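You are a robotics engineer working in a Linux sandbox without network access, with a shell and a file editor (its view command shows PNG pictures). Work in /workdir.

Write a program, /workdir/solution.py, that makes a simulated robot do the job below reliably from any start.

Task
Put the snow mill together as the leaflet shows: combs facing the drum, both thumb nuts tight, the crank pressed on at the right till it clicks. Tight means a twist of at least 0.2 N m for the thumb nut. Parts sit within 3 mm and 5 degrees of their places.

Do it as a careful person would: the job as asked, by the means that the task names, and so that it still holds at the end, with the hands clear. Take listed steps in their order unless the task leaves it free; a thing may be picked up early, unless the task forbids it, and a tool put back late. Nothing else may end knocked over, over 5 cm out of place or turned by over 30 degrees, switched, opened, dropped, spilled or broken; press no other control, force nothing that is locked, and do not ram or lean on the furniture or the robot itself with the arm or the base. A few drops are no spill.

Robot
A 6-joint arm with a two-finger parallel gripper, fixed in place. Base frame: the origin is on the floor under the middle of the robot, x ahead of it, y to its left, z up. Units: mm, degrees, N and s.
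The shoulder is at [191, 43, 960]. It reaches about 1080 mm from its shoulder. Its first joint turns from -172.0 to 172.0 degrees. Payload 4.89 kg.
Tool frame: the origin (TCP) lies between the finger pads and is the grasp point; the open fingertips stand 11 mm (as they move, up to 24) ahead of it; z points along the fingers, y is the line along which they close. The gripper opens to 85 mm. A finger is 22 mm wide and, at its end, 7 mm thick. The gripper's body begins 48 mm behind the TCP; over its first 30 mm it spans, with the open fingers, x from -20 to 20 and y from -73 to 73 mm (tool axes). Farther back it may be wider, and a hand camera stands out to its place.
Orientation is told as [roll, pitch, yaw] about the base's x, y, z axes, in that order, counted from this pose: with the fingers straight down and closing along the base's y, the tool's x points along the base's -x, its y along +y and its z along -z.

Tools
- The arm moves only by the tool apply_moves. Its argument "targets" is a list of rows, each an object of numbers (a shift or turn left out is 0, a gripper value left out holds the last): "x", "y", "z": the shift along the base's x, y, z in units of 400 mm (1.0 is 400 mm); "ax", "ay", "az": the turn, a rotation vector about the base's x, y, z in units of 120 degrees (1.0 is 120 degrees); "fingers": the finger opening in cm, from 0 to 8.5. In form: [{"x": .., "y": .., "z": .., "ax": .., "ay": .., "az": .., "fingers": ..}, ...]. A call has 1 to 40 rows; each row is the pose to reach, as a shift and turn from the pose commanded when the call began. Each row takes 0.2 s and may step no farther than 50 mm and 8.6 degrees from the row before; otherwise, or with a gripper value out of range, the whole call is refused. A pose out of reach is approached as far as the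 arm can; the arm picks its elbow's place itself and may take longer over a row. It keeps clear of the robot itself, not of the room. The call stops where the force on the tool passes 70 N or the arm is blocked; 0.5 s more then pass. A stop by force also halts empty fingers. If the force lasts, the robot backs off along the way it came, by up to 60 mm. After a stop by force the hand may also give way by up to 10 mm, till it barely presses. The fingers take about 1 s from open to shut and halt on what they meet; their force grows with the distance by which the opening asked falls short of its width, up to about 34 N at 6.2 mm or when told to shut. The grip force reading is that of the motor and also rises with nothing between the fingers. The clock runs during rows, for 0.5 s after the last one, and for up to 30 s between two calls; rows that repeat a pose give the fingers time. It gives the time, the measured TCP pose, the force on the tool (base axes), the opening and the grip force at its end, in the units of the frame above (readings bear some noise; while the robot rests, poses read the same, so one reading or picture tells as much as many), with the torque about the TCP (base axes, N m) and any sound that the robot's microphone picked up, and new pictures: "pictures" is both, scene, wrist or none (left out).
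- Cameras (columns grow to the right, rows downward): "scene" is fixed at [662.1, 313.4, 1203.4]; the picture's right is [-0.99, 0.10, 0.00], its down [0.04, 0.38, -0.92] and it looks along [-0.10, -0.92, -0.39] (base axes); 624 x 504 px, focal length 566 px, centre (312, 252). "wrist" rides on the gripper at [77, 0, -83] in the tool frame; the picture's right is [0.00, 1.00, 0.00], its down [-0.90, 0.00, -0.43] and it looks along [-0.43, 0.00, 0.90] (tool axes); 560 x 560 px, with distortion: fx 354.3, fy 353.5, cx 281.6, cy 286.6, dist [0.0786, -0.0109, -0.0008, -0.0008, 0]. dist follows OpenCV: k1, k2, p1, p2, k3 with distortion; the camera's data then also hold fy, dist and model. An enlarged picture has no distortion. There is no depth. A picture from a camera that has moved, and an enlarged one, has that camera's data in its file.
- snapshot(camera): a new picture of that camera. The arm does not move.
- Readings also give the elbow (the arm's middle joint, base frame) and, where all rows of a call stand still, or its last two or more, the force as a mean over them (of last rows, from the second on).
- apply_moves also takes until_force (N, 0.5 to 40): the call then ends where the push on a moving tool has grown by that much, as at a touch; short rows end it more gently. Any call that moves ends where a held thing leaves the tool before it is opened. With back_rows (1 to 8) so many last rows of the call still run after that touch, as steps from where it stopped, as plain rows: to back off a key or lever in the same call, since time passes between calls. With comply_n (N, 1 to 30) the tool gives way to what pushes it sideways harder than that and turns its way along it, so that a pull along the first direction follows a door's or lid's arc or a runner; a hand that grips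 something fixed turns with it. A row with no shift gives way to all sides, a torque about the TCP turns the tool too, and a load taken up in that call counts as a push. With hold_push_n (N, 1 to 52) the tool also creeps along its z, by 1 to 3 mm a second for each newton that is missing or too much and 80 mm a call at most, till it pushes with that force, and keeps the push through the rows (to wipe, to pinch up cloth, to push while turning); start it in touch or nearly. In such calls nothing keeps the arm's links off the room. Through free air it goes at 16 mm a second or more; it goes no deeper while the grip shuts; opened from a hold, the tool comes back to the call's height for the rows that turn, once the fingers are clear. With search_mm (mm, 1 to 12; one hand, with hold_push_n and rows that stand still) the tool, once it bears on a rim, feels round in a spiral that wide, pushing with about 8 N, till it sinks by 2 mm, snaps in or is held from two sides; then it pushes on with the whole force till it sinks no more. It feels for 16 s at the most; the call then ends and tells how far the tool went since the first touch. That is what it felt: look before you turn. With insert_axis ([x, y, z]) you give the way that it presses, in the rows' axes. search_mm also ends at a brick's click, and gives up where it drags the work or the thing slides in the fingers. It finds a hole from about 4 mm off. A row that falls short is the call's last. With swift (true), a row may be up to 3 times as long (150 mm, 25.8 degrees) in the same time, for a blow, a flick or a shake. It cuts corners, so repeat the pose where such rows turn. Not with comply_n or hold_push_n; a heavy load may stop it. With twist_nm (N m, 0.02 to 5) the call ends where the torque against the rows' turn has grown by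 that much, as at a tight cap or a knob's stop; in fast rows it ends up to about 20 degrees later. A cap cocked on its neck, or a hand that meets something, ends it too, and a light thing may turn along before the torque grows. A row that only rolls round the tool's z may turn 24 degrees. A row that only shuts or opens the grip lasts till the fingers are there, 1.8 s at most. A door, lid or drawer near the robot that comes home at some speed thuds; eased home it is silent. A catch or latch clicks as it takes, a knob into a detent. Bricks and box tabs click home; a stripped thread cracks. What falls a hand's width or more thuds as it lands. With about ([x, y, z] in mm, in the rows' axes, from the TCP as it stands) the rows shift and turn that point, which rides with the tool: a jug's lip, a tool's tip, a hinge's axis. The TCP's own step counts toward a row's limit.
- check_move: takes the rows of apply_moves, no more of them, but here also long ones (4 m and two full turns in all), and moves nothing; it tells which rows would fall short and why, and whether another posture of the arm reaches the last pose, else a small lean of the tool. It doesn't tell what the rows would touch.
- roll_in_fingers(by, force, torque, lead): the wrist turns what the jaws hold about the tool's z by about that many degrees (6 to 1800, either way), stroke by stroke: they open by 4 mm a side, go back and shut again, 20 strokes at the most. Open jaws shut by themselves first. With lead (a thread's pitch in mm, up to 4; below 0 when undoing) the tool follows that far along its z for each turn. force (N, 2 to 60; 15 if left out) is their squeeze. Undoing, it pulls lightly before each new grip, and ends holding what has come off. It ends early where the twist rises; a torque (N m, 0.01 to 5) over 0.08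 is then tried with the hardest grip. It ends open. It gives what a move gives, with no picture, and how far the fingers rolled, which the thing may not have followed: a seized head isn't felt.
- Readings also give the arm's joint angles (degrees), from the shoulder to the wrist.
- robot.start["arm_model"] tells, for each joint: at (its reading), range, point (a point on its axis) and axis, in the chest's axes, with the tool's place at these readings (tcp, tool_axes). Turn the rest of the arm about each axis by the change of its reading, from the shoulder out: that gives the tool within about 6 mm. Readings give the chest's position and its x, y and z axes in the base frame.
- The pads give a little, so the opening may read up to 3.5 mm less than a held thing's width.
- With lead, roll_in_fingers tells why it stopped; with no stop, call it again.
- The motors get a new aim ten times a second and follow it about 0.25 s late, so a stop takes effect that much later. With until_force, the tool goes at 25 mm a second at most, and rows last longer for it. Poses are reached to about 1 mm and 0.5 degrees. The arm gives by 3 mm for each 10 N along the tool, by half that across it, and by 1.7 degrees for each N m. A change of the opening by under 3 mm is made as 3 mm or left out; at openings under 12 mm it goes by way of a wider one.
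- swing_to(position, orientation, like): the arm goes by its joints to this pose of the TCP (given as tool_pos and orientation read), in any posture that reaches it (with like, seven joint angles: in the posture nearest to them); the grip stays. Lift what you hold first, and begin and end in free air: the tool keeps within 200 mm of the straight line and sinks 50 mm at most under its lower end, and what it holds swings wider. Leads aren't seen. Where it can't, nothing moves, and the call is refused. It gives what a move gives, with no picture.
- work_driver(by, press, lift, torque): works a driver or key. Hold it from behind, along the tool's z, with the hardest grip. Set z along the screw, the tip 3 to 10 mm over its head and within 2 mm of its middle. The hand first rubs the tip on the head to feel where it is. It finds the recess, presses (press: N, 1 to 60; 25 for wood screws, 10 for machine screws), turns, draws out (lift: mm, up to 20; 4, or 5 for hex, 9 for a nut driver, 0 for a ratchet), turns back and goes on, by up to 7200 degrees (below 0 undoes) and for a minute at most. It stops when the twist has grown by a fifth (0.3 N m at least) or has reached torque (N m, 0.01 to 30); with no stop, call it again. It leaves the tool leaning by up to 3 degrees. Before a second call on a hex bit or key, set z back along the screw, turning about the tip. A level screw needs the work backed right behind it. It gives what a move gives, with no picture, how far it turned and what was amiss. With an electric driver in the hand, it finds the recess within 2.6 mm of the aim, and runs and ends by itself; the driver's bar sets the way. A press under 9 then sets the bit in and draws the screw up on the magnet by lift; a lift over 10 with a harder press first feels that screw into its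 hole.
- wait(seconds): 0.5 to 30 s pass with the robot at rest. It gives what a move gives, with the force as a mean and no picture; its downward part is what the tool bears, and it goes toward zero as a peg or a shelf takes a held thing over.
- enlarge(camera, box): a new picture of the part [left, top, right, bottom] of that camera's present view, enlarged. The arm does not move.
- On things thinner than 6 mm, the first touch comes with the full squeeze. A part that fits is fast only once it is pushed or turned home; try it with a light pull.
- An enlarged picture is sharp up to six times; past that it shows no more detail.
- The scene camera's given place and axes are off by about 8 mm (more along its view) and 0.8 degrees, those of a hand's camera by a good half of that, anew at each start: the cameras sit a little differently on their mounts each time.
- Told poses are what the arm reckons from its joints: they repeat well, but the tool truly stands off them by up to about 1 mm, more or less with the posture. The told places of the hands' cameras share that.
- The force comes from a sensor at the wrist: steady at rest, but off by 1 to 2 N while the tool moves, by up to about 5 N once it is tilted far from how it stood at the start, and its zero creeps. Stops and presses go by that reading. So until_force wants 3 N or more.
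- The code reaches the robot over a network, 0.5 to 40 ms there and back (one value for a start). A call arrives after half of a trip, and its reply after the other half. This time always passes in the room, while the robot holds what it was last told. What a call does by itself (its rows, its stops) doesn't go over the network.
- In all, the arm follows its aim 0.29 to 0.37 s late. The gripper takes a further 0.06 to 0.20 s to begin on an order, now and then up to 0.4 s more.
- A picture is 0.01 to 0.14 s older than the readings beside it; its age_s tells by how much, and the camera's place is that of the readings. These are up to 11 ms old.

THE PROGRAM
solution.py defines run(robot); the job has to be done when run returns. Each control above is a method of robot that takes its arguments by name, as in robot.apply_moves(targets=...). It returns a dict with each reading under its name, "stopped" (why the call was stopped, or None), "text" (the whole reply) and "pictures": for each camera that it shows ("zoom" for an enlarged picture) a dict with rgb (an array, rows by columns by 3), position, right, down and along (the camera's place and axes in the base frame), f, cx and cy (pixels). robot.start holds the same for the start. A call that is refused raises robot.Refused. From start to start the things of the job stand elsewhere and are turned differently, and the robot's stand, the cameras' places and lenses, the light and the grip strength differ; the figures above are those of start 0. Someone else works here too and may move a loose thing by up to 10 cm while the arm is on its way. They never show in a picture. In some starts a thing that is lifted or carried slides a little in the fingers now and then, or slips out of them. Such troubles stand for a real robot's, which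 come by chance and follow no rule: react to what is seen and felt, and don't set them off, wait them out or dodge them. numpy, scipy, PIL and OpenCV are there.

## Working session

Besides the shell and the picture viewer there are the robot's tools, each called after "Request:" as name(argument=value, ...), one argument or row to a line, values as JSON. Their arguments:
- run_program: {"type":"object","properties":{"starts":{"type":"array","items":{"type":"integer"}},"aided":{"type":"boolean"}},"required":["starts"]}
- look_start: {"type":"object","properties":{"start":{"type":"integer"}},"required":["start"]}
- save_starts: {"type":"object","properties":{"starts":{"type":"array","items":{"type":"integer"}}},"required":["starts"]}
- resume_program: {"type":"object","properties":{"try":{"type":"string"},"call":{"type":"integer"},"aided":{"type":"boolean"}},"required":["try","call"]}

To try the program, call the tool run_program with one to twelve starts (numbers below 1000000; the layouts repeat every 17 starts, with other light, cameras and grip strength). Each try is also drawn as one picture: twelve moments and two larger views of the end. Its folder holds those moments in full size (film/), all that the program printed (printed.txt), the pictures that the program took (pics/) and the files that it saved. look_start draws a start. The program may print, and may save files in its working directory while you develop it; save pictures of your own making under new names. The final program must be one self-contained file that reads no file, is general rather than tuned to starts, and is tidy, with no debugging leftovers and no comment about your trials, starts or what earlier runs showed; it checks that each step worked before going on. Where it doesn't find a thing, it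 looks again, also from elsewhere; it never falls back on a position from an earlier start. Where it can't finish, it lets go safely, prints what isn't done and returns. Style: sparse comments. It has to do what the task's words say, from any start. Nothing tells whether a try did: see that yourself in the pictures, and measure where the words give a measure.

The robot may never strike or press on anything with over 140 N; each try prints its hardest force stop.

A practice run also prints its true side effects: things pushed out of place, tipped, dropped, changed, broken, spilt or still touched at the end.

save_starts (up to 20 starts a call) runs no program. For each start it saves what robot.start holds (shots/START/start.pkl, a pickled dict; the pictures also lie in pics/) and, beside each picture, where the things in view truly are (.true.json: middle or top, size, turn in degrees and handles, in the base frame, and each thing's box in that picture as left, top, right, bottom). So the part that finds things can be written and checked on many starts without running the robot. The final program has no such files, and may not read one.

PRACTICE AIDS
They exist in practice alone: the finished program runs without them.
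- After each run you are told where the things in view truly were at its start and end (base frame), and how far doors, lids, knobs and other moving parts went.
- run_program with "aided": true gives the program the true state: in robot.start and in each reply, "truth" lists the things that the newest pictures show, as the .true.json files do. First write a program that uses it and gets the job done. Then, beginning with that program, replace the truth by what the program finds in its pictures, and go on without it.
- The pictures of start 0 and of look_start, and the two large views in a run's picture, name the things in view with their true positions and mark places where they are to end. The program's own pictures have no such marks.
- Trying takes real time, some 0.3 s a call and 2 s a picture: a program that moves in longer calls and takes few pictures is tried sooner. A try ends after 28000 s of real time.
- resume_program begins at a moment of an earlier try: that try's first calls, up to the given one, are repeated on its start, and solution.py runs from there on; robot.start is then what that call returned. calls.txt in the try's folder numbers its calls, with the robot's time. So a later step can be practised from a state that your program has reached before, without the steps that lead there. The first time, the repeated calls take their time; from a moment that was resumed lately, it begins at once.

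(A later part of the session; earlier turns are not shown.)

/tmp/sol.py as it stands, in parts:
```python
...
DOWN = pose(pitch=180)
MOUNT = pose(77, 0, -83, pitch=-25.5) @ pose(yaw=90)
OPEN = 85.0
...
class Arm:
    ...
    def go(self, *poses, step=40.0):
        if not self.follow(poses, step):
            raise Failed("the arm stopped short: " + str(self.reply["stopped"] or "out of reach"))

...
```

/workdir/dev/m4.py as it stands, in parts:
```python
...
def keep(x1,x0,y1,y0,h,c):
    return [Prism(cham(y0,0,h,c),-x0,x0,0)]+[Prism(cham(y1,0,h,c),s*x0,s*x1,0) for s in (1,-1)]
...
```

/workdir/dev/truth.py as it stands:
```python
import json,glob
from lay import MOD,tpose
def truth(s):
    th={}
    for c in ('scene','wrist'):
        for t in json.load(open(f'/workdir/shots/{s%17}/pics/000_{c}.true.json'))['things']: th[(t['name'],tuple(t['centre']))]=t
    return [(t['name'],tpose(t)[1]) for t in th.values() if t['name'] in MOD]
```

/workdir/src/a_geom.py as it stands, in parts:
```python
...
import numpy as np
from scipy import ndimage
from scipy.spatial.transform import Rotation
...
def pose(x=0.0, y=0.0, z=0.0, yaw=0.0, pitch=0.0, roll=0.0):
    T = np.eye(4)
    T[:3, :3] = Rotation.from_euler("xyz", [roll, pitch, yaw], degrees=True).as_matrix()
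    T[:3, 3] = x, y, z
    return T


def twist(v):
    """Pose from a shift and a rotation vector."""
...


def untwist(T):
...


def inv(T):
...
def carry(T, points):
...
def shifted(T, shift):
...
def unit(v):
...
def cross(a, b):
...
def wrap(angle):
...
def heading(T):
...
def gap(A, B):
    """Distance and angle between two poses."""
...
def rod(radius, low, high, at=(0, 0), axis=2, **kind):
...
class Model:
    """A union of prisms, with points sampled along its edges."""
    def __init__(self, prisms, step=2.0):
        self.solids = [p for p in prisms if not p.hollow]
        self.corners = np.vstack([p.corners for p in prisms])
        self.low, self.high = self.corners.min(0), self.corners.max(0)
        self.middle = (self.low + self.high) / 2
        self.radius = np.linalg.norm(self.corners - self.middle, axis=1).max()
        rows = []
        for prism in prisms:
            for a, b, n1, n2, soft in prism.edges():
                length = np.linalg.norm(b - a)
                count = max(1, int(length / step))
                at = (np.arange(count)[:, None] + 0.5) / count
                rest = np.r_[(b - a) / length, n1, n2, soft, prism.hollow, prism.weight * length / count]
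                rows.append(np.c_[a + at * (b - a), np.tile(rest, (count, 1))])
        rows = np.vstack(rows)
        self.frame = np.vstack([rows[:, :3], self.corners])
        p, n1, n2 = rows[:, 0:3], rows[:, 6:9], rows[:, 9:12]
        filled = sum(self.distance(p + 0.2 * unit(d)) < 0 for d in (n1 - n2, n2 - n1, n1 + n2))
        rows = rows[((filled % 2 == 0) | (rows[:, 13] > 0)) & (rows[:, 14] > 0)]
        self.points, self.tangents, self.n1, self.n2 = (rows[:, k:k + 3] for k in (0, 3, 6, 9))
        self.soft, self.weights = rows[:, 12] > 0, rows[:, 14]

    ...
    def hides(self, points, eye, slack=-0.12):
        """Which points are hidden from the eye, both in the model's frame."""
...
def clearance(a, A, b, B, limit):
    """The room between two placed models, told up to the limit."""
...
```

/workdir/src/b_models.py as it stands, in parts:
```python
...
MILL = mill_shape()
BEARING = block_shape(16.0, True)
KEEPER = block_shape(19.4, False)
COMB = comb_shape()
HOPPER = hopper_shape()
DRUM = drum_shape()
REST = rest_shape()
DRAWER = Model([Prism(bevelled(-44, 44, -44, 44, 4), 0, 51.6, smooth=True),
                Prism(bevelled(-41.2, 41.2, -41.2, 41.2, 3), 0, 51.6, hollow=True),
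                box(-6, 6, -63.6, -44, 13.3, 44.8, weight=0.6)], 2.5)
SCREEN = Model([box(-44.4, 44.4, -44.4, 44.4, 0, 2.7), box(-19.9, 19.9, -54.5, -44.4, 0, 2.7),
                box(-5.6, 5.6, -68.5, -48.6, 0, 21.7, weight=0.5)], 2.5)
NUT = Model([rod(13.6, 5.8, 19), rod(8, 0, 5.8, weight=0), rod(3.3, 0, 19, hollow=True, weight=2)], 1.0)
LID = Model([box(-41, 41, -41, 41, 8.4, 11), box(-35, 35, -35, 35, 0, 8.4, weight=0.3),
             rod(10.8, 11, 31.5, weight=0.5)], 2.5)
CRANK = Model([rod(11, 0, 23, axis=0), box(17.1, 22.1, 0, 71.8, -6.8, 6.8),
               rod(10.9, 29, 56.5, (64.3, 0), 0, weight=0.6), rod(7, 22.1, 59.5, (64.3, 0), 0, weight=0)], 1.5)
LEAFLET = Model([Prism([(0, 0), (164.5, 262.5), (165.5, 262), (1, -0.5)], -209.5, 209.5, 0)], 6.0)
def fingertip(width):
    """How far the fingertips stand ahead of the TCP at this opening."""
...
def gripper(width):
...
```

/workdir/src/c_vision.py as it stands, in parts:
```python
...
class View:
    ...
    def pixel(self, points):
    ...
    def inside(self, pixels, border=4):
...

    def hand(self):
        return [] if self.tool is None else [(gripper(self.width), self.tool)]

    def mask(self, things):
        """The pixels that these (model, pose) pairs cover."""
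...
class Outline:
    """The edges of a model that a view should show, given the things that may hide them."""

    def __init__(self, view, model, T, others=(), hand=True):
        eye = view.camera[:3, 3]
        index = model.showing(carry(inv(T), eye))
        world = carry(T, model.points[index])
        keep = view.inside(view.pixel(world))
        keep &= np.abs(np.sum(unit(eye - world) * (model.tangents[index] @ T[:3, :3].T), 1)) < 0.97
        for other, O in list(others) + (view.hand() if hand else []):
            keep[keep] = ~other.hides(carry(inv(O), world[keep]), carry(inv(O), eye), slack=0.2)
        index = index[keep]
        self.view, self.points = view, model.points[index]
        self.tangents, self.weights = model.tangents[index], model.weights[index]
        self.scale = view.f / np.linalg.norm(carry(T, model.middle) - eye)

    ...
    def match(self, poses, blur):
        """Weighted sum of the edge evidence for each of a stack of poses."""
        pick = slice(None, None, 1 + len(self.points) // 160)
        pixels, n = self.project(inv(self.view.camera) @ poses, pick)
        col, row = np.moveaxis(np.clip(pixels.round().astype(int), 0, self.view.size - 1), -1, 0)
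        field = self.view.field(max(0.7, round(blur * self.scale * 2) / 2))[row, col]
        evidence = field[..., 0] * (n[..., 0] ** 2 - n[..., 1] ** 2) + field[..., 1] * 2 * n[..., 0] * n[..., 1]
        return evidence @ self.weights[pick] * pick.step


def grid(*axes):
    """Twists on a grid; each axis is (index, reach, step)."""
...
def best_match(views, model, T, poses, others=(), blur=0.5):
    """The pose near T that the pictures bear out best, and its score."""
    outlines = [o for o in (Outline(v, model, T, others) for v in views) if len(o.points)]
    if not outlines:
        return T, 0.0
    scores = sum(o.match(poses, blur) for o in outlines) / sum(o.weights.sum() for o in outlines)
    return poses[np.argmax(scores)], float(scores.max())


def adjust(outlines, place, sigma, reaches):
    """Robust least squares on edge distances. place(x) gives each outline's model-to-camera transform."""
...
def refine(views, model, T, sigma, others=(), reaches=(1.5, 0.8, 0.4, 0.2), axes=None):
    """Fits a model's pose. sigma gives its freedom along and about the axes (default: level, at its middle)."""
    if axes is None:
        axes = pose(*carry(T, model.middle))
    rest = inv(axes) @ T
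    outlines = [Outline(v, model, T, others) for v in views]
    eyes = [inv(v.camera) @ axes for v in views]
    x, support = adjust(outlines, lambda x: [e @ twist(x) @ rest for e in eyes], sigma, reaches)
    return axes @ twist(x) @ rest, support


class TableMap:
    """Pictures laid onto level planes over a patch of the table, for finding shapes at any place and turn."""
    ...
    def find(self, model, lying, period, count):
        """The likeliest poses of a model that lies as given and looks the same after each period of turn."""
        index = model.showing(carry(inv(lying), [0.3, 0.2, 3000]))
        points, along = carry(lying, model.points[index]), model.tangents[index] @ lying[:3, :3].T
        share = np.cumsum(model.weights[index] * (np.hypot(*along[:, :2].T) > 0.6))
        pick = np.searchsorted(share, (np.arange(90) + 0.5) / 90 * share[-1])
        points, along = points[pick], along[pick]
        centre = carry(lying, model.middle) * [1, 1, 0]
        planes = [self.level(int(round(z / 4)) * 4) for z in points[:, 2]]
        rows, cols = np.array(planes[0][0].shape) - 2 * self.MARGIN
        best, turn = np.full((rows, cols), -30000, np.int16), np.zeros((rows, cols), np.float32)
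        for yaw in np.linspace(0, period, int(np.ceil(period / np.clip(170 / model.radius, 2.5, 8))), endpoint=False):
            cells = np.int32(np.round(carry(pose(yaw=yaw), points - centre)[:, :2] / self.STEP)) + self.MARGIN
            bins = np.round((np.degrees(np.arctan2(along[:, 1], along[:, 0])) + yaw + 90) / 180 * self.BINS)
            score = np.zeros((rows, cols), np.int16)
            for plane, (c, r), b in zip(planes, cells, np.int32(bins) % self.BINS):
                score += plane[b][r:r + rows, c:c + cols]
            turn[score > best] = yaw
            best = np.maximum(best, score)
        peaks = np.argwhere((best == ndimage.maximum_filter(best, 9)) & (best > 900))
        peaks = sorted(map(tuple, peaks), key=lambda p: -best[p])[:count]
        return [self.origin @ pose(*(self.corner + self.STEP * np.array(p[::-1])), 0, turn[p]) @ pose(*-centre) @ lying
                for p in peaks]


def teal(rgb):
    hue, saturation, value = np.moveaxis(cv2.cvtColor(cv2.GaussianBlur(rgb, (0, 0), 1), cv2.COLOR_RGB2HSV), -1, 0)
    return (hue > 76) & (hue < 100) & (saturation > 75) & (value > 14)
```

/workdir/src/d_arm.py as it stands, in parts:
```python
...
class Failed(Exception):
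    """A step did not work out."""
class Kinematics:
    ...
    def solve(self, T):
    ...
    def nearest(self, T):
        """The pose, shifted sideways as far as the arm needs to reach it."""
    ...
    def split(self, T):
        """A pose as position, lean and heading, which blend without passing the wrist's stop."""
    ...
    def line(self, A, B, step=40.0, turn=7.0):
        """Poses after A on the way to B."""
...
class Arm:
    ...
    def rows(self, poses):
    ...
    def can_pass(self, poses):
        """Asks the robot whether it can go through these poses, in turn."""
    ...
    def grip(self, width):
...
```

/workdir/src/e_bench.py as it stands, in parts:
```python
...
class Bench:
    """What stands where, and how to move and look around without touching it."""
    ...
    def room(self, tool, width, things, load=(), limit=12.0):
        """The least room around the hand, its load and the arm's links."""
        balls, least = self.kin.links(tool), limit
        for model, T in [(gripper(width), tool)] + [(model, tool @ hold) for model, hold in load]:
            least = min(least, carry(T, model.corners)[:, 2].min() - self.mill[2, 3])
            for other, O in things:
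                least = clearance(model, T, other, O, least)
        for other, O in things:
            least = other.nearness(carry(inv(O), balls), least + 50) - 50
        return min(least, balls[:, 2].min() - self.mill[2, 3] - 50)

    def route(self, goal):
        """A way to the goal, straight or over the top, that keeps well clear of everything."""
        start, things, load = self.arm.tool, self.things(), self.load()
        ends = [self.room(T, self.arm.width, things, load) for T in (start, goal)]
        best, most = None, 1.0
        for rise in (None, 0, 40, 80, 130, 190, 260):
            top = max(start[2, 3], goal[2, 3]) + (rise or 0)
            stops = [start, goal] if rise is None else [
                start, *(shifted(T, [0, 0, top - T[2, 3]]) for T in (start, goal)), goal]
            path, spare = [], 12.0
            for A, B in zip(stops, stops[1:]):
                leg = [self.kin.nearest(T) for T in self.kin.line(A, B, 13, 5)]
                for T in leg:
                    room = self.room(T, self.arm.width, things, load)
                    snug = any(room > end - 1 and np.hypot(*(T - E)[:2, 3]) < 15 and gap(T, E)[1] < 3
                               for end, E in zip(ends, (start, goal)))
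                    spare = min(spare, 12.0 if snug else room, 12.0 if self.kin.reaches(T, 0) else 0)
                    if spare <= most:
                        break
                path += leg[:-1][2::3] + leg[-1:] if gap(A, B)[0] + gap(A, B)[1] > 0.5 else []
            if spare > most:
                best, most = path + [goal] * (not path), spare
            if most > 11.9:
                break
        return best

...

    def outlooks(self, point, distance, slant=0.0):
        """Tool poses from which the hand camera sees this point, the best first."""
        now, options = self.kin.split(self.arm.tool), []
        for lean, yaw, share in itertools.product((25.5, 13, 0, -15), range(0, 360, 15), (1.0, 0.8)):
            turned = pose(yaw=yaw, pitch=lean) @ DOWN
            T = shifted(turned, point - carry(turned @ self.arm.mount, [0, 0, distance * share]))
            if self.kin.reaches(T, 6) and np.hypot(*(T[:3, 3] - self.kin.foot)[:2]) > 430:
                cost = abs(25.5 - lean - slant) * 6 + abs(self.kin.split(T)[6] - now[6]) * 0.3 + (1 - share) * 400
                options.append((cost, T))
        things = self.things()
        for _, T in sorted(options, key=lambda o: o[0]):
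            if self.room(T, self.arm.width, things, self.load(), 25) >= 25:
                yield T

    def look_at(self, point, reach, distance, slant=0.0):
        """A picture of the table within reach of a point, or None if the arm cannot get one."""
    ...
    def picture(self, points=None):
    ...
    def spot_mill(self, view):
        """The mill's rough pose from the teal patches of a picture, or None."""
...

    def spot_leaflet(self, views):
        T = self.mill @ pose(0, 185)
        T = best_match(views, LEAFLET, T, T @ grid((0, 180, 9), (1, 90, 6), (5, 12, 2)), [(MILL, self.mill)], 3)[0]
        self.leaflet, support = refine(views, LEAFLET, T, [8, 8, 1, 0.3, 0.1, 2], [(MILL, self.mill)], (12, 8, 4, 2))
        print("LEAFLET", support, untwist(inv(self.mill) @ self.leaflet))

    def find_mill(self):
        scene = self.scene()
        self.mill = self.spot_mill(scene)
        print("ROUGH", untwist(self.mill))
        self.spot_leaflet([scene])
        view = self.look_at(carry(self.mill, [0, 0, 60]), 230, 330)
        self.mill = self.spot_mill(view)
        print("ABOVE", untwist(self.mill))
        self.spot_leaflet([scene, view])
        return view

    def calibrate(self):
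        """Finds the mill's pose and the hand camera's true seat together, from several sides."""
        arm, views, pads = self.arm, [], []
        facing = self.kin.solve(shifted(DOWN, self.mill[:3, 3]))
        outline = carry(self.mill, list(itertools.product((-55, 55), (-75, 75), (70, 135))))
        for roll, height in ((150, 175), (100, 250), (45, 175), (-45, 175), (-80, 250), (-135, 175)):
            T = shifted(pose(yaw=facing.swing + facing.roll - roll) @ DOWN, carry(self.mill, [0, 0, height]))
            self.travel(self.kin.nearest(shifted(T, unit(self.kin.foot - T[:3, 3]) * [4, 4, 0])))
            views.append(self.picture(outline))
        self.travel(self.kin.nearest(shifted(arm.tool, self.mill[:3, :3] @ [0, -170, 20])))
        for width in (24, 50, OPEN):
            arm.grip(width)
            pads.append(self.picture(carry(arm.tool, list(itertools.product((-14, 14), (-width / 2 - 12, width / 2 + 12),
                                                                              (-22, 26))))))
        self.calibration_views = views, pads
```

View /workdir/v/t.png

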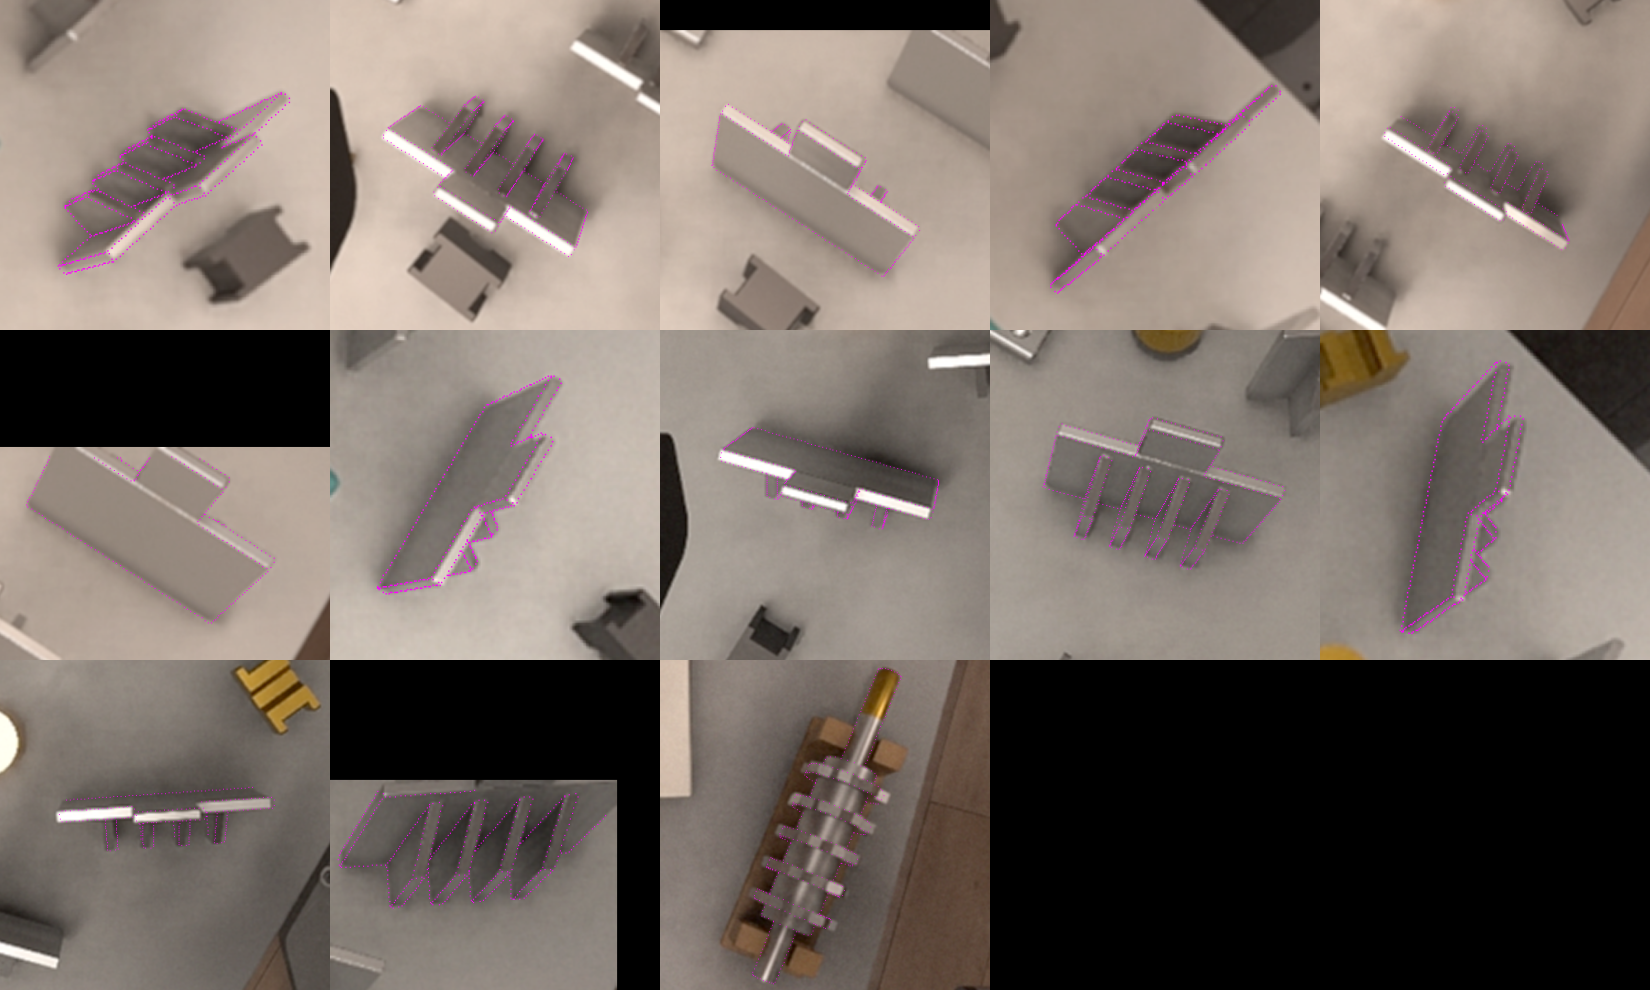

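```bash
cd /workdir; python - <<'E'
s=open('src/c_vision.py').read()
a=s.index('        best, turn = np.full'); b=s.index('def teal')
s=s[:a]+'''        yaws = np.linspace(0, period, int(np.ceil(period / np.clip(170 / model.radius, 2.5, 8))), endpoint=False)
        peaks = []
        for sector in np.array_split(yaws, max(1, period // 90)):
            best, turn = np.full((rows, cols), -30000, np.int16), np.zeros((rows, cols), np.float32)
            for yaw in sector:
                cells = np.int32(np.round(carry(pose(yaw=yaw), points - centre)[:, :2] / self.STEP)) + self.MARGIN
                bins = np.round((np.degrees(np.arctan2(along[:, 1], along[:, 0])) + yaw + 90) / 180 * self.BINS)
                score = np.zeros((rows, cols), np.int16)
                for plane, (c, r), b in zip(planes, cells, np.int32(bins) % self.BINS):
                    score += plane[b][r:r + rows, c:c + cols]
                turn[score > best] = yaw
                best = np.maximum(best, score)
            r, c = np.nonzero((best == ndimage.maximum_filter(best, 7)) & (best > 700))
            peaks += zip(best[r, c], self.corner[0] + self.STEP * c, self.corner[1] + self.STEP * r, turn[r, c])
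        return [self.origin @ pose(x, y, 0, yaw) @ pose(*-centre) @ lying
                for _, x, y, yaw in sorted(peaks, reverse=True)[:count]]


'''+s[b:]
s=s.replace('''    outlines = [o for o in (Outline(v, model, T, others) for v in views) if len(o.points)]
    if not outlines:
        return T, 0.0
    scores = sum(o.match(poses, blur) for o in outlines) / sum(o.weights.sum() for o in outlines)
''','''    outlines = [o for o in (Outline(v, model, T, others) for v in views if v.shows(model, T)) if len(o.points)]
    if not outlines:
        return T, 0.0
    seen = max(sum(o.weights.sum() for o in outlines), 0.12 * model.weights.sum())
    scores = sum(o.match(poses, blur) for o in outlines) / seen
''')
s=s.replace('''    rest = inv(axes) @ T
    outlines''','''    rest, views = inv(axes) @ T, [v for v in views if v.shows(model, T)]
    outlines''')
s=s.replace('''    def hand(self):''','''    def shows(self, model, T):
        return self.inside(self.pixel(carry(T, model.frame[::16]))).any()

    def hand(self):''')
s=s.replace('''        for other, O in list(others) + (view.hand() if hand else []):
            keep[keep] = ~other.hides(carry(inv(O), world[keep]), carry(inv(O), eye), slack=0.2)
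''','''        sight = unit(carry(T, model.middle) - eye)
        for other, O in list(others) + (view.hand() if hand else []):
            if np.linalg.norm(cross(carry(O, other.middle) - eye, sight)) < other.radius + model.radius:
                keep[keep] = ~other.hides(carry(inv(O), world[keep]), carry(inv(O), eye), slack=0.2)
''')
s+='''

def brassiness(views, model, T, others=()):
    """The share of a placed model's pixels that look like brass."""
    pixels = np.vstack([v.image[v.mask([(model, T)]) > v.mask(list(others) + v.hand())] for v in views])
    _, green, blue = pixels[pixels.min(1) < 235].T
    return np.sum((green - blue) / (green + blue + 20) > 0.19) / (len(green) + 1)


def around(model, T, poses):
    """T moved by each of these level motions about the model's middle."""
    middle = pose(*carry(T, model.middle))
    return middle @ poses @ inv(middle) @ T


def sighting(view, model, T):
    """Where a model stands by this one picture, however the camera may be off."""
    axes = shifted(view.camera, carry(T, model.middle) - view.camera[:3, 3])
    for search, blur in ((grid((0, 16, 2), (1, 16, 2), (2, 16, 4)), 1.5),
                         (grid((0, 2, 1), (1, 2, 1), (2, 4, 2), (5, 2, 1)), 0.6)):
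        T = best_match([view], model, T, axes @ search @ inv(axes) @ T, blur=blur)[0]
    return refine([view], model, T, [2, 2, 3, 0.8, 0.8, 0.8], reaches=(2, 1.5, 1, 0.6, 0.3), axes=axes)


def calibration(views, pads, mill, mount):
    """The mill's pose and the hand camera's mount that suit pictures of the mill and of the finger pads."""
    def remount(mount):
        for view in views + pads:
            view.camera = view.tool @ mount

    def misfit(x):
        goal = carry(mill @ twist(x[6:]), marks)
        misses = [(carry(tool @ mount @ twist(x[:6]) @ T, marks) - goal) * support ** 2 for tool, T, support in seen]
        return np.r_[np.ravel(misses), x / [4, 4, 4, 0.8, 0.8, 0.8, 8, 8, 10, 0.12, 0.12, 1.5]]

    def place(x):
        eye, moved = inv(mount @ twist(x[:6])), mill @ twist(x[6:12])
        return ([eye @ inv(view.tool) @ shifted(moved, play) for view, play in zip(views, x[13:].reshape(-1, 3))]
                + [eye @ np.diag([1, 1 + x[12] / 100, 1, 1])] * len(pads))

    def pad_outlines():
        return [Outline(view, gripper(view.width), view.tool, hand=False) for view in pads]

    marks = MILL.corners[::25]
    seen = [(view.tool, inv(view.camera) @ T, support) for view in views for T, support in [sighting(view, MILL, mill)]]
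    x = optimize.least_squares(misfit, np.zeros(12), loss="soft_l1").x
    mount, mill = mount @ twist(x[:6]), mill @ twist(x[6:])
    remount(mount)
    # Turning about the vertical leaves the camera's height open: the pads settle it.
    lifts = grid((2, 16, 0.5))
    lift = lifts[np.argmax(sum(o.match(o.view.tool @ lifts, 0.4) for o in pad_outlines()))]
    mount, mill = inv(lift) @ mount, lift @ mill
    for reaches in ((1.5, 1, 0.7), (0.7, 0.4, 0.2)):
        remount(mount)
        sigma = [2, 2, 2, 0.5, 0.5, 0.5, 2, 2, 2, 0.1, 0.1, 0.5, 0.5] + [0.2] * 3 * len(views)
        x, support = adjust([Outline(view, MILL, mill) for view in views] + pad_outlines(), place, sigma, reaches)
        mount, mill = mount @ twist(x[:6]), mill @ twist(x[6:12])
    return mill, mount, support
'''
open('src/c_vision.py','w').write(s)
s=open('src/a_geom.py').read()
s=s.replace('from scipy import ndimage','from scipy import ndimage, optimize')
open('src/a_geom.py','w').write(s)
E
cat > src/d_kinds.py <<'E'


# ---------------------------------------------------------------- parts and grasps

# hold: the part's pose in the tool frame
Grasp = collections.namedtuple("Grasp", "hold width cost")


def turns(step, axis="yaw"):
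    return [pose(**{axis: angle}) for angle in range(0, 360, step)]


def pinch(at, width, depths, yaw=0.0, leans=(0, 12, 24, 36), cost=0.0):
    """Grasps from above that close along y turned by yaw, the fingertips so deep past the given point."""
    return [Grasp(inv(pose(*at, yaw + flip) @ pose(pitch=lean) @ DOWN @ pose(z=depth - fingertip(width))), width,
                  cost + abs(lean) / 6 + 1.5 * rank)
            for rank, depth in enumerate(depths) for flip in (0, 180) for lean in {*leans, *(-a for a in leans)}]


class Kind:
    """A sort of part. Twins are the turns that leave it the same, mimics those that nearly do."""

    def __init__(self, name, model, count, grasps=(), twins=(np.eye(4),), mimics=(np.eye(4),), period=360,
                 lying=np.eye(4), brass=None, sure=0.4):
        self.name, self.model, self.count, self.twins, self.mimics = name, model, count, twins, mimics
        self.period, self.lying, self.brass, self.sure = period, lying, brass, sure
        self.grasps = sorted(grasps, key=lambda g: g.cost)


class Part:
    def __init__(self, kind, T):
        self.kind, self.pose, self.seated = kind, T, False


HOPPERS = Kind("hopper", HOPPER, 1, pinch((0, 0, 40), 78, [8], 90) + pinch((0, 0, 40), 78, [8], cost=1),
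               turns(180), period=180, sure=0.5)
LIDS = Kind("lid", LID, 1, [g for yaw in range(0, 90, 15) for g in pinch((0, 0, 22), 21.6, [6], yaw)],
            turns(90), period=90, sure=0.66)
DRAWERS = Kind("drawer", DRAWER, 1, pinch((0, -56.5, 33), 12, [12, 6], 90), mimics=turns(90), sure=0.6)
SCREENS = Kind("screen", SCREEN, 1, pinch((0, -58.5, 13), 11.2, [8, 5], 90), mimics=turns(90), sure=0.58)
RESTS = Kind("drum rest", REST, 1, twins=turns(180), period=180, sure=0.42)
DRUMS = Kind("drum", DRUM, 1, pinch((0, 0, 0), 71, [-5.7], 90, [0]), turns(12, "roll"), turns(180),
             lying=pose(z=17), sure=0.33)
CRANKS = Kind("crank", CRANK, 1, pinch((5.2, 0, 0), 22, [7], 0, [0]), lying=pose(0, 0, 10.6, 0, -2.35, -1.1), sure=0.46)
COMBS = Kind("comb", COMB, 2, pinch((0, 0, 55), 4, [4, 1], 0, (0, 10, 20)), mimics=turns(180), sure=0.4)
NUTS = Kind("thumb nut", NUT, 2, pinch((0, 0, 15), 27.2, [4]), turns(15), period=8, brass=True, sure=0.6)
BEARINGS = Kind("bearing", BEARING, 2, pinch((0, 0, 9), 19.2, [4, 1], 90) + pinch((0, 0, 9), 32, [4, 1], cost=5),
                turns(180), period=180, brass=True, sure=0.42)
KEEPERS = Kind("keeper", KEEPER, 2, pinch((0, 0, 15), 19.2, [2, 0], 90) + pinch((0, 0, 15), 32, [4], cost=5),
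               turns(180), period=180, brass=False, sure=0.38)
KINDS = HOPPERS, LIDS, DRAWERS, SCREENS, RESTS, DRUMS, CRANKS, COMBS, NUTS, BEARINGS, KEEPERS
E
python - <<'E'
s=open('/workdir/src/e_bench.py').read()
s=s.replace('''            least = min(least, carry(T, model.corners)[:, 2].min() - self.mill[2, 3])
''','').replace('''        return min(least, balls[:, 2].min() - self.mill[2, 3] - 50)
''','''        return min(least, balls[:, 2].min() - self.mill[2, 3] - 50)

    def height(self, tool, width, load=()):
        """How far the hand and its load are over the table."""
        return min(carry(tool @ hold, model.corners)[:, 2].min()
                   for model, hold in [(gripper(width), np.eye(4)), *load]) - self.mill[2, 3]
''')
a=s.index('    def route('); b=s.index('    def outlooks')
s=s[:a]+'''    def routes(self, goal):
        """Ways to the goal, straight or over the top, those that keep well clear of everything first."""
        def room(T):
            return min(self.room(T, self.arm.width, things, load), self.height(T, self.arm.width, load))

        start, things, load, tight = self.arm.tool, self.things(), self.load(), []
        ends = [(T, room(T)) for T in (start, goal)]
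        for rise in (None, 0, 40, 80, 130, 190, 260):
            top = max(start[2, 3], goal[2, 3]) + (rise or 0)
            stops = [start, goal] if rise is None else [
                start, *(shifted(T, [0, 0, top - T[2, 3]]) for T in (start, goal)), goal]
            legs = [[self.kin.nearest(T) for T in self.kin.line(A, B, 13, 5)]
                    for A, B in zip(stops, stops[1:]) if sum(gap(A, B)) > 0.5]
            spare = 12.0
            for T in itertools.chain(*legs):
                free = room(T) if self.kin.reaches(T, 0) else 0
                if not any(free > own - 1 and np.hypot(*(T - E)[:2, 3]) < 10 and gap(T, E)[1] < 3 for E, own in ends):
                    spare = min(spare, free)
                if spare < 1.5:
                    break
            path = [T for leg in legs for T in leg[:-1][2::3] + leg[-1:]] or [goal]
            if spare > 11.9:
                yield path
            elif spare >= 1.5:
                tight.append((spare, path))
        yield from (path for _, path in sorted(tight, key=lambda t: -t[0]))

    def travel(self, goal):
        for path in self.routes(goal):
            if self.arm.can_pass(path):
                return self.arm.go(*path, step=44)
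        raise Failed("no clear way for the hand")

'''+s[b:]
a=s.index('    def spot_leaflet')
s=s[:a]+'''    def spot_leaflet(self, views):
        T, mill = self.mill @ pose(0, 185), [(MILL, self.mill)]
        T = best_match(views, LEAFLET, T, T @ grid((0, 200, 8), (1, 100, 5), (5, 12, 2)), mill, 3)[0]
        self.leaflet = refine(views, LEAFLET, T, [8, 8, 1, 0.3, 0.1, 2], mill, (12, 8, 4, 2))[0]

    def find_mill(self):
        scene = self.scene()
        self.mill = self.spot_mill(scene)
        self.spot_leaflet([scene])
        while self.kin.solve(self.arm.tool).swing < MAST_SWING + 3:
            axis = pose(*self.kin.foot)
            self.arm.go(axis @ pose(yaw=4) @ inv(axis) @ self.arm.tool)
        view = self.look_at(carry(self.mill, [0, 0, 60]), 230, 330)
        self.mill = self.spot_mill(view)
        self.spot_leaflet([scene, view])

    def calibrate(self):
        arm, views, pads = self.arm, [], []
        facing = self.kin.solve(shifted(DOWN, self.mill[:3, 3]))
        outline = carry(self.mill, list(itertools.product((-55, 55), (-75, 75), (70, 135))))
        for roll, height in ((150, 175), (100, 250), (45, 175), (-45, 175), (-80, 250), (-135, 175)):
            T = shifted(pose(yaw=facing.swing + facing.roll - roll) @ DOWN, carry(self.mill, [0, 0, height]))
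            self.travel(self.kin.nearest(T))
            views.append(self.picture(outline))
        self.travel(self.kin.nearest(shifted(arm.tool, self.mill[:3, :3] @ [0, -130, 20])))
        for width in (24, 50, OPEN):
            arm.grip(width)
            tips = itertools.product((-14, 14), (-width / 2 - 12, width / 2 + 12), (-22, 26))
            pads.append(self.picture(carry(arm.tool, list(tips))))
        self.mill, arm.mount, support = calibration(views, pads, self.mill, arm.mount)
        print("CAL", untwist(self.mill), untwist(inv(MOUNT) @ arm.mount), support)

    def weigh(self, kind, T, views, others, reach=2.0):
        """The pose near T of a part that lies on the table, and how well the pictures bear it out."""
        search = grid((0, reach, 1), (1, reach, 1), (5, 2 + reach, 2))
        T, score = best_match(views, kind.model, T, around(kind.model, T, search), others, 0.8)
        if score < kind.sure / 2:
            return T, score / 2
        T = refine(views, kind.model, T, [1.5, 1.5, 0.3, 0.05, 0.05, 3], others, (1.5, 0.8, 0.4, 0.2))[0]
        score = best_match(views, kind.model, T, T[None], others, 0.5)[1]
        if kind.brass is not None and (brassiness(views, kind.model, T, others) > 0.3) != kind.brass:
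            score /= 2
        return T, score

    def search(self, views, xs, ys):
        """Adds the parts still missing that these pictures show on a patch of the table."""
        plan = None
        for kind in KINDS:
            missing = kind.count - sum(p.kind is kind for p in self.parts)
            if not missing:
                continue
            known = self.things()
            if plan is None or kind in (COMBS, NUTS):
                plan = TableMap(views, self.mill, xs, ys, known)
            guesses = plan.find(kind.model, kind.lying, kind.period, 10 + 8 * missing)
            if kind is DRUMS:
                guesses += [p.pose @ pose(z=33) @ flip for p in self.parts if p.kind is RESTS for flip in turns(180)]
            found = [self.weigh(kind, T, views, known) for T in guesses]
            found.sort(key=lambda f: -f[1])
            print("  search", kind.name, np.array([f[1] for f in found[:5]]), end=" ")
            for T, score in found:
                if score > kind.sure and missing and all(clearance(kind.model, T, *o, 0) > -2 for o in self.things()):
                    self.parts.append(Part(kind, T))
                    missing -= 1
                    print("%.2f" % score, carry(inv(self.mill) @ T, kind.model.middle)[:2].round(), end=" ")
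            print()

    def missing(self):
        return [kind for kind in KINDS if sum(p.kind is kind for p in self.parts) < kind.count]

    def survey(self):
        """Looks over the table, from above and then from other sides, till all parts are found."""
        views = []
        for slant, shift in ((0, 0), (25, 50), (35, -50)):
            for x, y in ((0, -170), (-260, -170), (-260, 60), (0, 70), (240, 60), (240, -170)):
                views.append(self.look_at(carry(self.mill, [x + shift, y, 10]), 190, 340, slant))
            views = [view for view in views if view]
            self.spot_leaflet(views)
            self.search(views, (-450, 420), (-330, 230))
            if not self.missing():
                return
'''
open('/workdir/src/e_bench.py','w').write(s)
E
cd dev; cat > t6.py <<'E'
from common import *
g=load('abcde'); globals().update(g)
from truth import truth
cal=pickle.load(open('cal.pkl','rb'))
class R: start=pickle.load(open('/workdir/shots/9/start.pkl','rb'))
for k in sys.argv[1:] or cal:
    M,mt=cal[k]; V,L=views(g,k); s=int(k.split('start')[1]); vs=[V[i] for i in list(range(11,17))]
    for v in vs: v.camera=v.tool@mt
    b=Bench(R); b.mill=M; b.spot_leaflet(vs); t=time.time(); print(k,untwist(inv(M)@b.leaflet))
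    b.search(vs,(-450,420),(-330,230)); tr=truth(s)
    print('  t',round(time.time()-t),[k.name for k in b.missing()],'BAD',[(p.kind.name,round(d)) for p in b.parts for d in [min(np.linalg.norm((p.pose-U)[:2,3])+abs(wrap((heading(p.pose)-heading(U))*360/p.kind.period)*p.kind.period/360) for n,U in tr)] if d>6])
E
python t6.py 009_start13 009_start2 009_start6 008_start1 > /tmp/a.txt & python t6.py 008_start4 009_start0 009_start3 009_start7 009_start12 009_start15 > /tmp/b.txt; wait; cat /tmp/a.txt; grep -v search /tmp/b.txt
```

```text
009_start13 [-101.28  147.58   -2.39   -0.17    0.22    3.01]
  search hopper [0.86 0.46 0.41 0.41 0.34] 0.86 [201.  42.] 
  search lid [0.95 0.71 0.64 0.58 0.56] 0.95 [ 285. -120.] 
  search drawer [0.9  0.9  0.88 0.88 0.88] 0.90 [-274.   41.] 
  search screen [0.84 0.7  0.66 0.66 0.62] 0.84 [-239. -211.] 
  search drum rest [0.58 0.4  0.35 0.35 0.3 ] 0.58 [ 254. -211.] 
  search drum [0.45 0.28 0.25 0.25 0.24] 0.45 [ 263. -212.] 
  search crank [0.59 0.58 0.51 0.37 0.37] 0.58 [150. -94.] 
  search comb [0.55 0.55 0.29 0.28 0.27] 0.55 [-103. -160.] 0.55 [-103. -160.] 
  search thumb nut [0.88 0.87 0.45 0.42 0.35] 0.88 [-135.   -2.] 0.87 [  19. -146.] 
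  search bearing [0.58 0.58 0.58 0.36 0.29] 0.58 [-174.  -49.] 0.58 [-174.  -49.] 
  search keeper [0.67 0.65 0.65 0.47 0.45] 0.67 [-150. -167.] 0.65 [  40. -200.] 
  t 12 [] BAD []
009_start2 [ 14.34 121.36  -2.03   0.02   0.09  -7.86]
  search hopper [0.7  0.35 0.34 0.34 0.31] 0.70 [266. 101.] 
  search lid [0.91 0.71 0.62 0.53 0.5 ] 0.91 [275. -52.] 
  search drawer [0.82 0.79 0.73 0.73 0.39] 0.82 [-274.    7.] 
  search screen [0.89 0.88 0.69 0.69 0.66] 0.89 [-287. -188.] 
  search drum rest [0.49 0.32 0.31 0.29 0.23] 0.49 [ 272. -222.] 
  search drum [0.43 0.29 0.2  0.2  0.19] 0.43 [ 281. -221.] 
  search crank [0.58 0.57 0.41 0.37 0.36] 0.58 [141. -36.] 
  search comb [0.48 0.44 0.34 0.24 0.17] 0.48 [ -25. -208.] 0.44 [-105. -162.] 
  search thumb nut [0.79 0.46 0.4  0.32 0.21] 0.79 [  43. -116.] 
  search bearing [0.61 0.58 0.18 0.17 0.17] 0.61 [-316. -110.] 0.58 [  43. -220.] 
  search keeper [0.51 0.48 0.48 0.46 0.42] 0.51 [  43. -219.] 0.48 [-165.    3.] 
  t 9 ['thumb nut'] BAD []
009_start6 [  0.61 209.17   1.9   -0.01   0.01  -0.02]
  search hopper [0.78 0.4  0.38 0.37 0.35] 0.78 [268.  69.] 
  search lid [0.93 0.66 0.57 0.52 0.49] 0.93 [ 256. -122.] 
  search drawer [0.89 0.84 0.81 0.74 0.49] 0.89 [-267.   94.] 
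  search screen [0.76 0.7  0.69 0.59 0.57] 0.76 [-225.  -85.] 
  search drum rest [0.59 0.46 0.34 0.31 0.29] 0.59 [ 229. -217.] 
  search drum [0.44 0.28 0.24 0.21 0.2 ] 0.44 [ 237. -218.] 
  search crank [0.62 0.57 0.43 0.42 0.4 ] 0.62 [ 141. -115.] 
  search comb [0.57 0.53 0.52 0.42 0.41] 0.57 [  -6. -168.] 0.53 [  -3. -167.] 
  search thumb nut [0.92 0.87 0.48 0.35 0.34] 0.92 [  65. -125.] 0.87 [ -92. -149.] 
  search bearing [0.61 0.61 0.61 0.29 0.26] 0.61 [ 43. 153.] 0.61 [  64. -233.] 
  search keeper [0.56 0.55 0.53 0.53 0.52] 0.56 [  64. -233.] 0.55 [ 43. 152.] 
  t 12 [] BAD [('comb', 6)]
008_start1 [  0.66 209.71   0.89  -0.06   0.07  -0.04]
  search hopper [0.75 0.75 0.38 0.36 0.33] 0.75 [220.  65.] 
  search lid [0.92 0.64 0.48 0.46 0.44] 0.92 [ 293. -123.] 
  search drawer [0.88 0.88 0.85 0.85 0.82] 0.88 [-36. 124.] 
  search screen [0.85 0.72 0.68 0.68 0.68] 0.85 [-136. -171.] 
  search drum rest [0.51 0.27 0.26 0.26 0.24] 0.51 [ 258. -230.] 
  search drum [0.44 0.3  0.26 0.23 0.17] 0.44 [ 266. -231.] 
  search crank [0.56 0.54 0.48 0.48 0.41] 0.56 [ 176. -124.] 
  search comb [0.59 0.54 0.54 0.46 0.46] 0.59 [  17. -180.] 0.54 [ 126. -191.] 
  search thumb nut [0.88 0.88 0.33 0.16 0.16] 0.88 [-120.  -63.] 0.88 [-103.    4.] 
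  search bearing [0.62 0.59 0.58 0.28 0.23] 0.62 [127. -47.] 0.59 [-205.  -48.] 
  search keeper [0.59 0.59 0.53 0.5  0.49] 0.59 [-142.  121.] 0.59 [-142.  121.] 
  t 11 [] BAD []
008_start4 [-31.76 168.39   0.48   0.12  -0.18   2.32]
  t 11 ['bearing'] BAD [('crank', 134)]
009_start0 [ -7.03 201.68   2.6   -0.14   0.14  -0.88]
  t 11 [] BAD []
009_start3 [-48.1  198.37   0.46   0.    -0.02  -0.75]
  t 11 [] BAD [('crank', 130)]
009_start7 [-68.65 209.47   0.19  -0.01   0.     0.29]
  t 11 ['comb'] BAD [('crank', 118)]
009_start12 [ 14.39 196.11   3.28   0.08  -0.13  -1.5 ]
  t 10 [] BAD []
009_start15 [ 72.45 165.03  -0.84   0.08   0.07   3.69]
  t 11 [] BAD [('screen', 91)]
```

```bash
cd /workdir; python - <<'E'
s=open('src/a_geom.py').read()
s=s.replace("self.frame = np.vstack([rows[:, :3], self.corners])","self.frame = np.vstack([rows[:, :3], self.corners, [s.corners.mean(0) for s in self.solids]])")
open('src/a_geom.py','w').write(s)
s=open('src/c_vision.py').read()
s=s.replace("def __init__(self, view, model, T, others=(), hand=True):","def __init__(self, view, model, T, others=(), hand=True, border=4):")
s=s.replace("keep = view.inside(view.pixel(world))","keep = view.inside(view.pixel(world), border)")
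s=s.replace("        return evidence @ self.weights[pick] * pick.step","        return evidence * self.view.inside(pixels) @ self.weights[pick] * pick.step")
a=s.index('def brassiness'); b=s.index('def around')
s=s[:a]+'''def colours(views, model, T, others=()):
    """A placed model's pixels, and how bright each is beside what lies around the model."""
    pixels, shades = [np.zeros((0, 3))], [np.zeros(0)]
    for view in views:
        own, hidden = view.mask([(model, T)]), view.mask(view.hand())
        ring = cv2.dilate(own, np.ones((31, 31))) > (own | hidden)
        for other, O in others:
            if np.linalg.norm(carry(O, other.middle) - view.camera[:3, 3]) < np.linalg.norm((T - view.camera)[:3, 3]):
                hidden |= view.mask([(other, O)])
        if ring.any():
            pixels.append(view.image[own > hidden])
            shades.append(pixels[-1].sum(1) / (np.percentile(view.image[ring].sum(1), 70) + 1))
    return np.vstack(pixels), np.concatenate(shades)


def brassy(pixels, _):
    _, green, blue = pixels[pixels.min(1) < 235].T
    return np.sum((green - blue) / (green + blue + 20) > 0.19) / (len(green) + 1)


def dark(pixels, shades):
    return np.sum(shades < 0.62) / (len(shades) + 1) - brassy(pixels, shades)


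'''+s[b:]
open('src/c_vision.py','w').write(s)
s=open('src/e_bench.py').read()
a=s.index('    def spot_leaflet'); b=s.index('    def find_mill')
s=s[:a]+'''    def spot_leaflet(self, views):
        T, mill = self.mill @ pose(0, 185), [(MILL, self.mill)]
        outlines = [Outline(view, LEAFLET, T, hand=False, border=-5000) for view in views]
        for search, blur in ((grid((0, 200, 10), (1, 100, 6), (5, 12, 2)), 4), (grid((0, 10, 2), (1, 6, 1), (5, 2, 0.5)), 1)):
            T = (T @ search)[np.argmax(sum(o.match(T @ search, blur) for o in outlines))]
        self.leaflet = refine(views, LEAFLET, T, [4, 4, 1, 0.3, 0.1, 1], mill, (4, 2))[0]

'''+s[b:]
s=s.replace('''        if kind.brass is not None and (brassiness(views, kind.model, T, others) > 0.3) != kind.brass:
            score /= 2
''','''        if kind.colour:
            score *= np.interp(kind.colour(*colours(views, kind.mark, T, others)), (0.05, 0.3), (0.5, 1))
        elif kind.mark is not kind.model:
            score = 0.7 * score + 0.3 * best_match(views, kind.mark, T, T[None], others, 0.8)[1]
''').replace("*o, 0) > -2 for","*o, 0) > -1 for")
open('src/e_bench.py','w').write(s)
s=open('src/d_kinds.py').read()
s=s.replace("brass=None, sure=0.4):","mark=None, colour=None, sure=0.4):").replace("self.period, self.lying, self.brass, self.sure = period, lying, brass, sure","self.period, self.lying, self.mark, self.colour, self.sure = period, lying, mark or model, colour, sure")
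s=s.replace("brass=True","colour=brassy").replace("brass=False","colour=dark")
s=s.replace("turns(90), period=90, sure=0.66)","turns(90), period=90, mark=Model(LID.solids[2:]), colour=dark, sure=0.66)")
s=s.replace("mimics=turns(90), sure=0.6)","mimics=turns(90),\n               mark=Model(DRAWER.solids[1:]), sure=0.55)")
s=s.replace("mimics=turns(90), sure=0.58)","mimics=turns(90),\n               mark=Model(SCREEN.solids[2:]), colour=dark, sure=0.58)")
s=s.replace("lying=pose(z=17), sure","lying=pose(z=17), mark=Model([rod(5, 59, 77, axis=0)]), colour=brassy, sure")
s=s.replace("-2.35, -1.1), sure","-2.35, -1.1),\n              mark=Model(CRANK.solids[2:3]), colour=dark, sure")
open('src/d_kinds.py','w').write(s)
E
cd dev; cat > t8.py <<'E'
from common import *
g=load('abcde'); globals().update(g)
from truth import truth
cal=pickle.load(open('cal.pkl','rb'))
class R: start=pickle.load(open('/workdir/shots/9/start.pkl','rb'))
res={}
for k in cal:
    M,mt=cal[k]; V,L=views(g,k); s=int(k.split('start')[1]); vs=[V[i] for i in list(range(11,17))]
    for v in vs: v.camera=v.tool@mt
    b=Bench(R); b.mill=M; ms=max([f for f in L['fits'] if f[1]=='MILL' and f[0][0][0]==0 and abs(wrap(heading(f[3])-heading(M)))<20],key=lambda f:f[4])[3]
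    V[0].camera=M@inv(ms)@V[0].camera; r=[]
    for u in ([V[0]],vs,vs+[V[0]]): b.spot_leaflet(u); r.append(untwist(inv(M)@b.leaflet)[[0,1,5]].round())
    print(k,*r)
    for n,T in truth(s):
        kind=[q for q in KINDS if q.model is g[{'snow screen':'SCREEN','snow drawer':'DRAWER','brass bearing':'BEARING','bearing keeper':'KEEPER','steel comb':'COMB','toothed drum':'DRUM','mill hopper':'HOPPER','hopper lid':'LID','thumb nut':'NUT','mill crank':'CRANK','drum rest':'REST'}[n]]][0]
        T=shifted(T,[0,0,M[2,3]-740])@(pose(pitch=-2.35,roll=-1.1) if kind is CRANKS else np.eye(4))
        T,sc=b.weigh(kind,T,vs,b.things(),3); res.setdefault(kind.name,[]).append('%.2f'%sc+('/%.1f'%kind.colour(*colours(vs,kind.mark,T,b.things())) if kind.colour else ''))
for n,r in res.items(): print(n,*r)
E
python t8.py
```

```text
008_start4 [-34. 172.   1.] [-42. 168.   2.] [-42. 165.   3.]
008_start1 [143. 257.   1.] [  1. 210.  -0.] [ 11. 210.  -3.]
009_start0 [ -5. 206.  -3.] [ -7. 202.  -1.] [ -7. 202.  -2.]
009_start2 [-104.  141.   -6.] [-100.  137.   -8.] [-101.  137.   -6.]
009_start3 [-52. 200.  -2.] [-58. 198.  -1.] [-48. 198.  -1.]
009_start6 [  4. 209.  -2.] [  1. 209.  -0.] [  0. 208.  -0.]
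009_start7 [-77. 217.   3.] [-69. 209.   0.] [-71. 210.   2.]
009_start12 [ 23. 205.  -3.] [ 14. 195.  -2.] [ 14. 196.  -1.]
009_start13 [-107.  150.    5.] [-101.  148.    3.] [-101.  145.    5.]
009_start15 [ 54. 173.   4.] [ 72. 165.   4.] [ 69. 163.   4.]
screen 0.80/0.9 0.85/0.9 0.85/0.9 0.89/0.9 0.83/0.9 0.76/0.8 0.78/0.9 0.82/0.9 0.84/0.9 0.72/0.7
drawer 0.77 0.66 0.73 0.67 0.67 0.79 0.68 0.84 0.86 0.83
bearing 0.64/0.9 0.36/0.1 0.60/0.9 0.62/0.9 0.57/0.8 0.61/0.8 0.57/0.9 0.59/0.3 0.56/0.9 0.62/0.9 0.62/0.9 0.62/0.9 0.54/0.9 0.54/0.8 0.58/0.7 0.61/0.7 0.59/0.9 0.57/0.8 0.58/0.8 0.61/0.8
keeper 0.54/1.0 0.59/0.3 0.59/0.9 0.51/0.5 0.64/0.7 0.53/0.3 0.47/0.9 0.42/0.7 0.64/0.9 0.58/0.9 0.54/0.7 0.51/0.9 0.56/0.9 0.61/0.9 0.65/0.7 0.64/0.9 0.67/0.8 0.64/0.7 0.64/0.7 0.58/0.7
comb 0.47 0.53 0.59 0.54 0.54 0.53 0.44 0.48 0.43 0.48 0.51 0.56 0.45 0.68 0.56 0.51 0.54 0.55 0.64 0.56
drum 0.41/0.8 0.46/0.8 0.44/0.7 0.43/0.8 0.34/0.9 0.45/0.8 0.41/0.8 0.44/0.8 0.43/0.8 0.50/0.6
hopper 0.75 0.75 0.80 0.73 0.70 0.80 0.75 0.79 0.85 0.79
lid 0.91/0.9 0.92/0.9 0.95/0.9 0.90/0.9 0.88/0.9 0.93/0.9 0.92/0.9 0.93/0.9 0.95/0.9 0.94/0.9
thumb nut 0.83/0.6 0.87/0.8 0.87/0.9 0.88/0.9 0.80/0.5 0.87/0.7 0.81/0.2 0.79/0.9 0.84/0.8 0.84/0.6 0.86/0.8 0.92/0.7 0.89/0.7 0.82/0.9 0.84/0.8 0.79/0.7 0.88/0.9 0.88/0.8 0.90/0.5 0.85/0.7
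crank 0.54/0.9 0.54/1.0 0.59/0.9 0.57/0.9 0.51/0.9 0.59/0.9 0.51/0.9 0.57/0.9 0.60/0.9 0.59/0.8
drum rest 0.50 0.54 0.49 0.58 0.53
```

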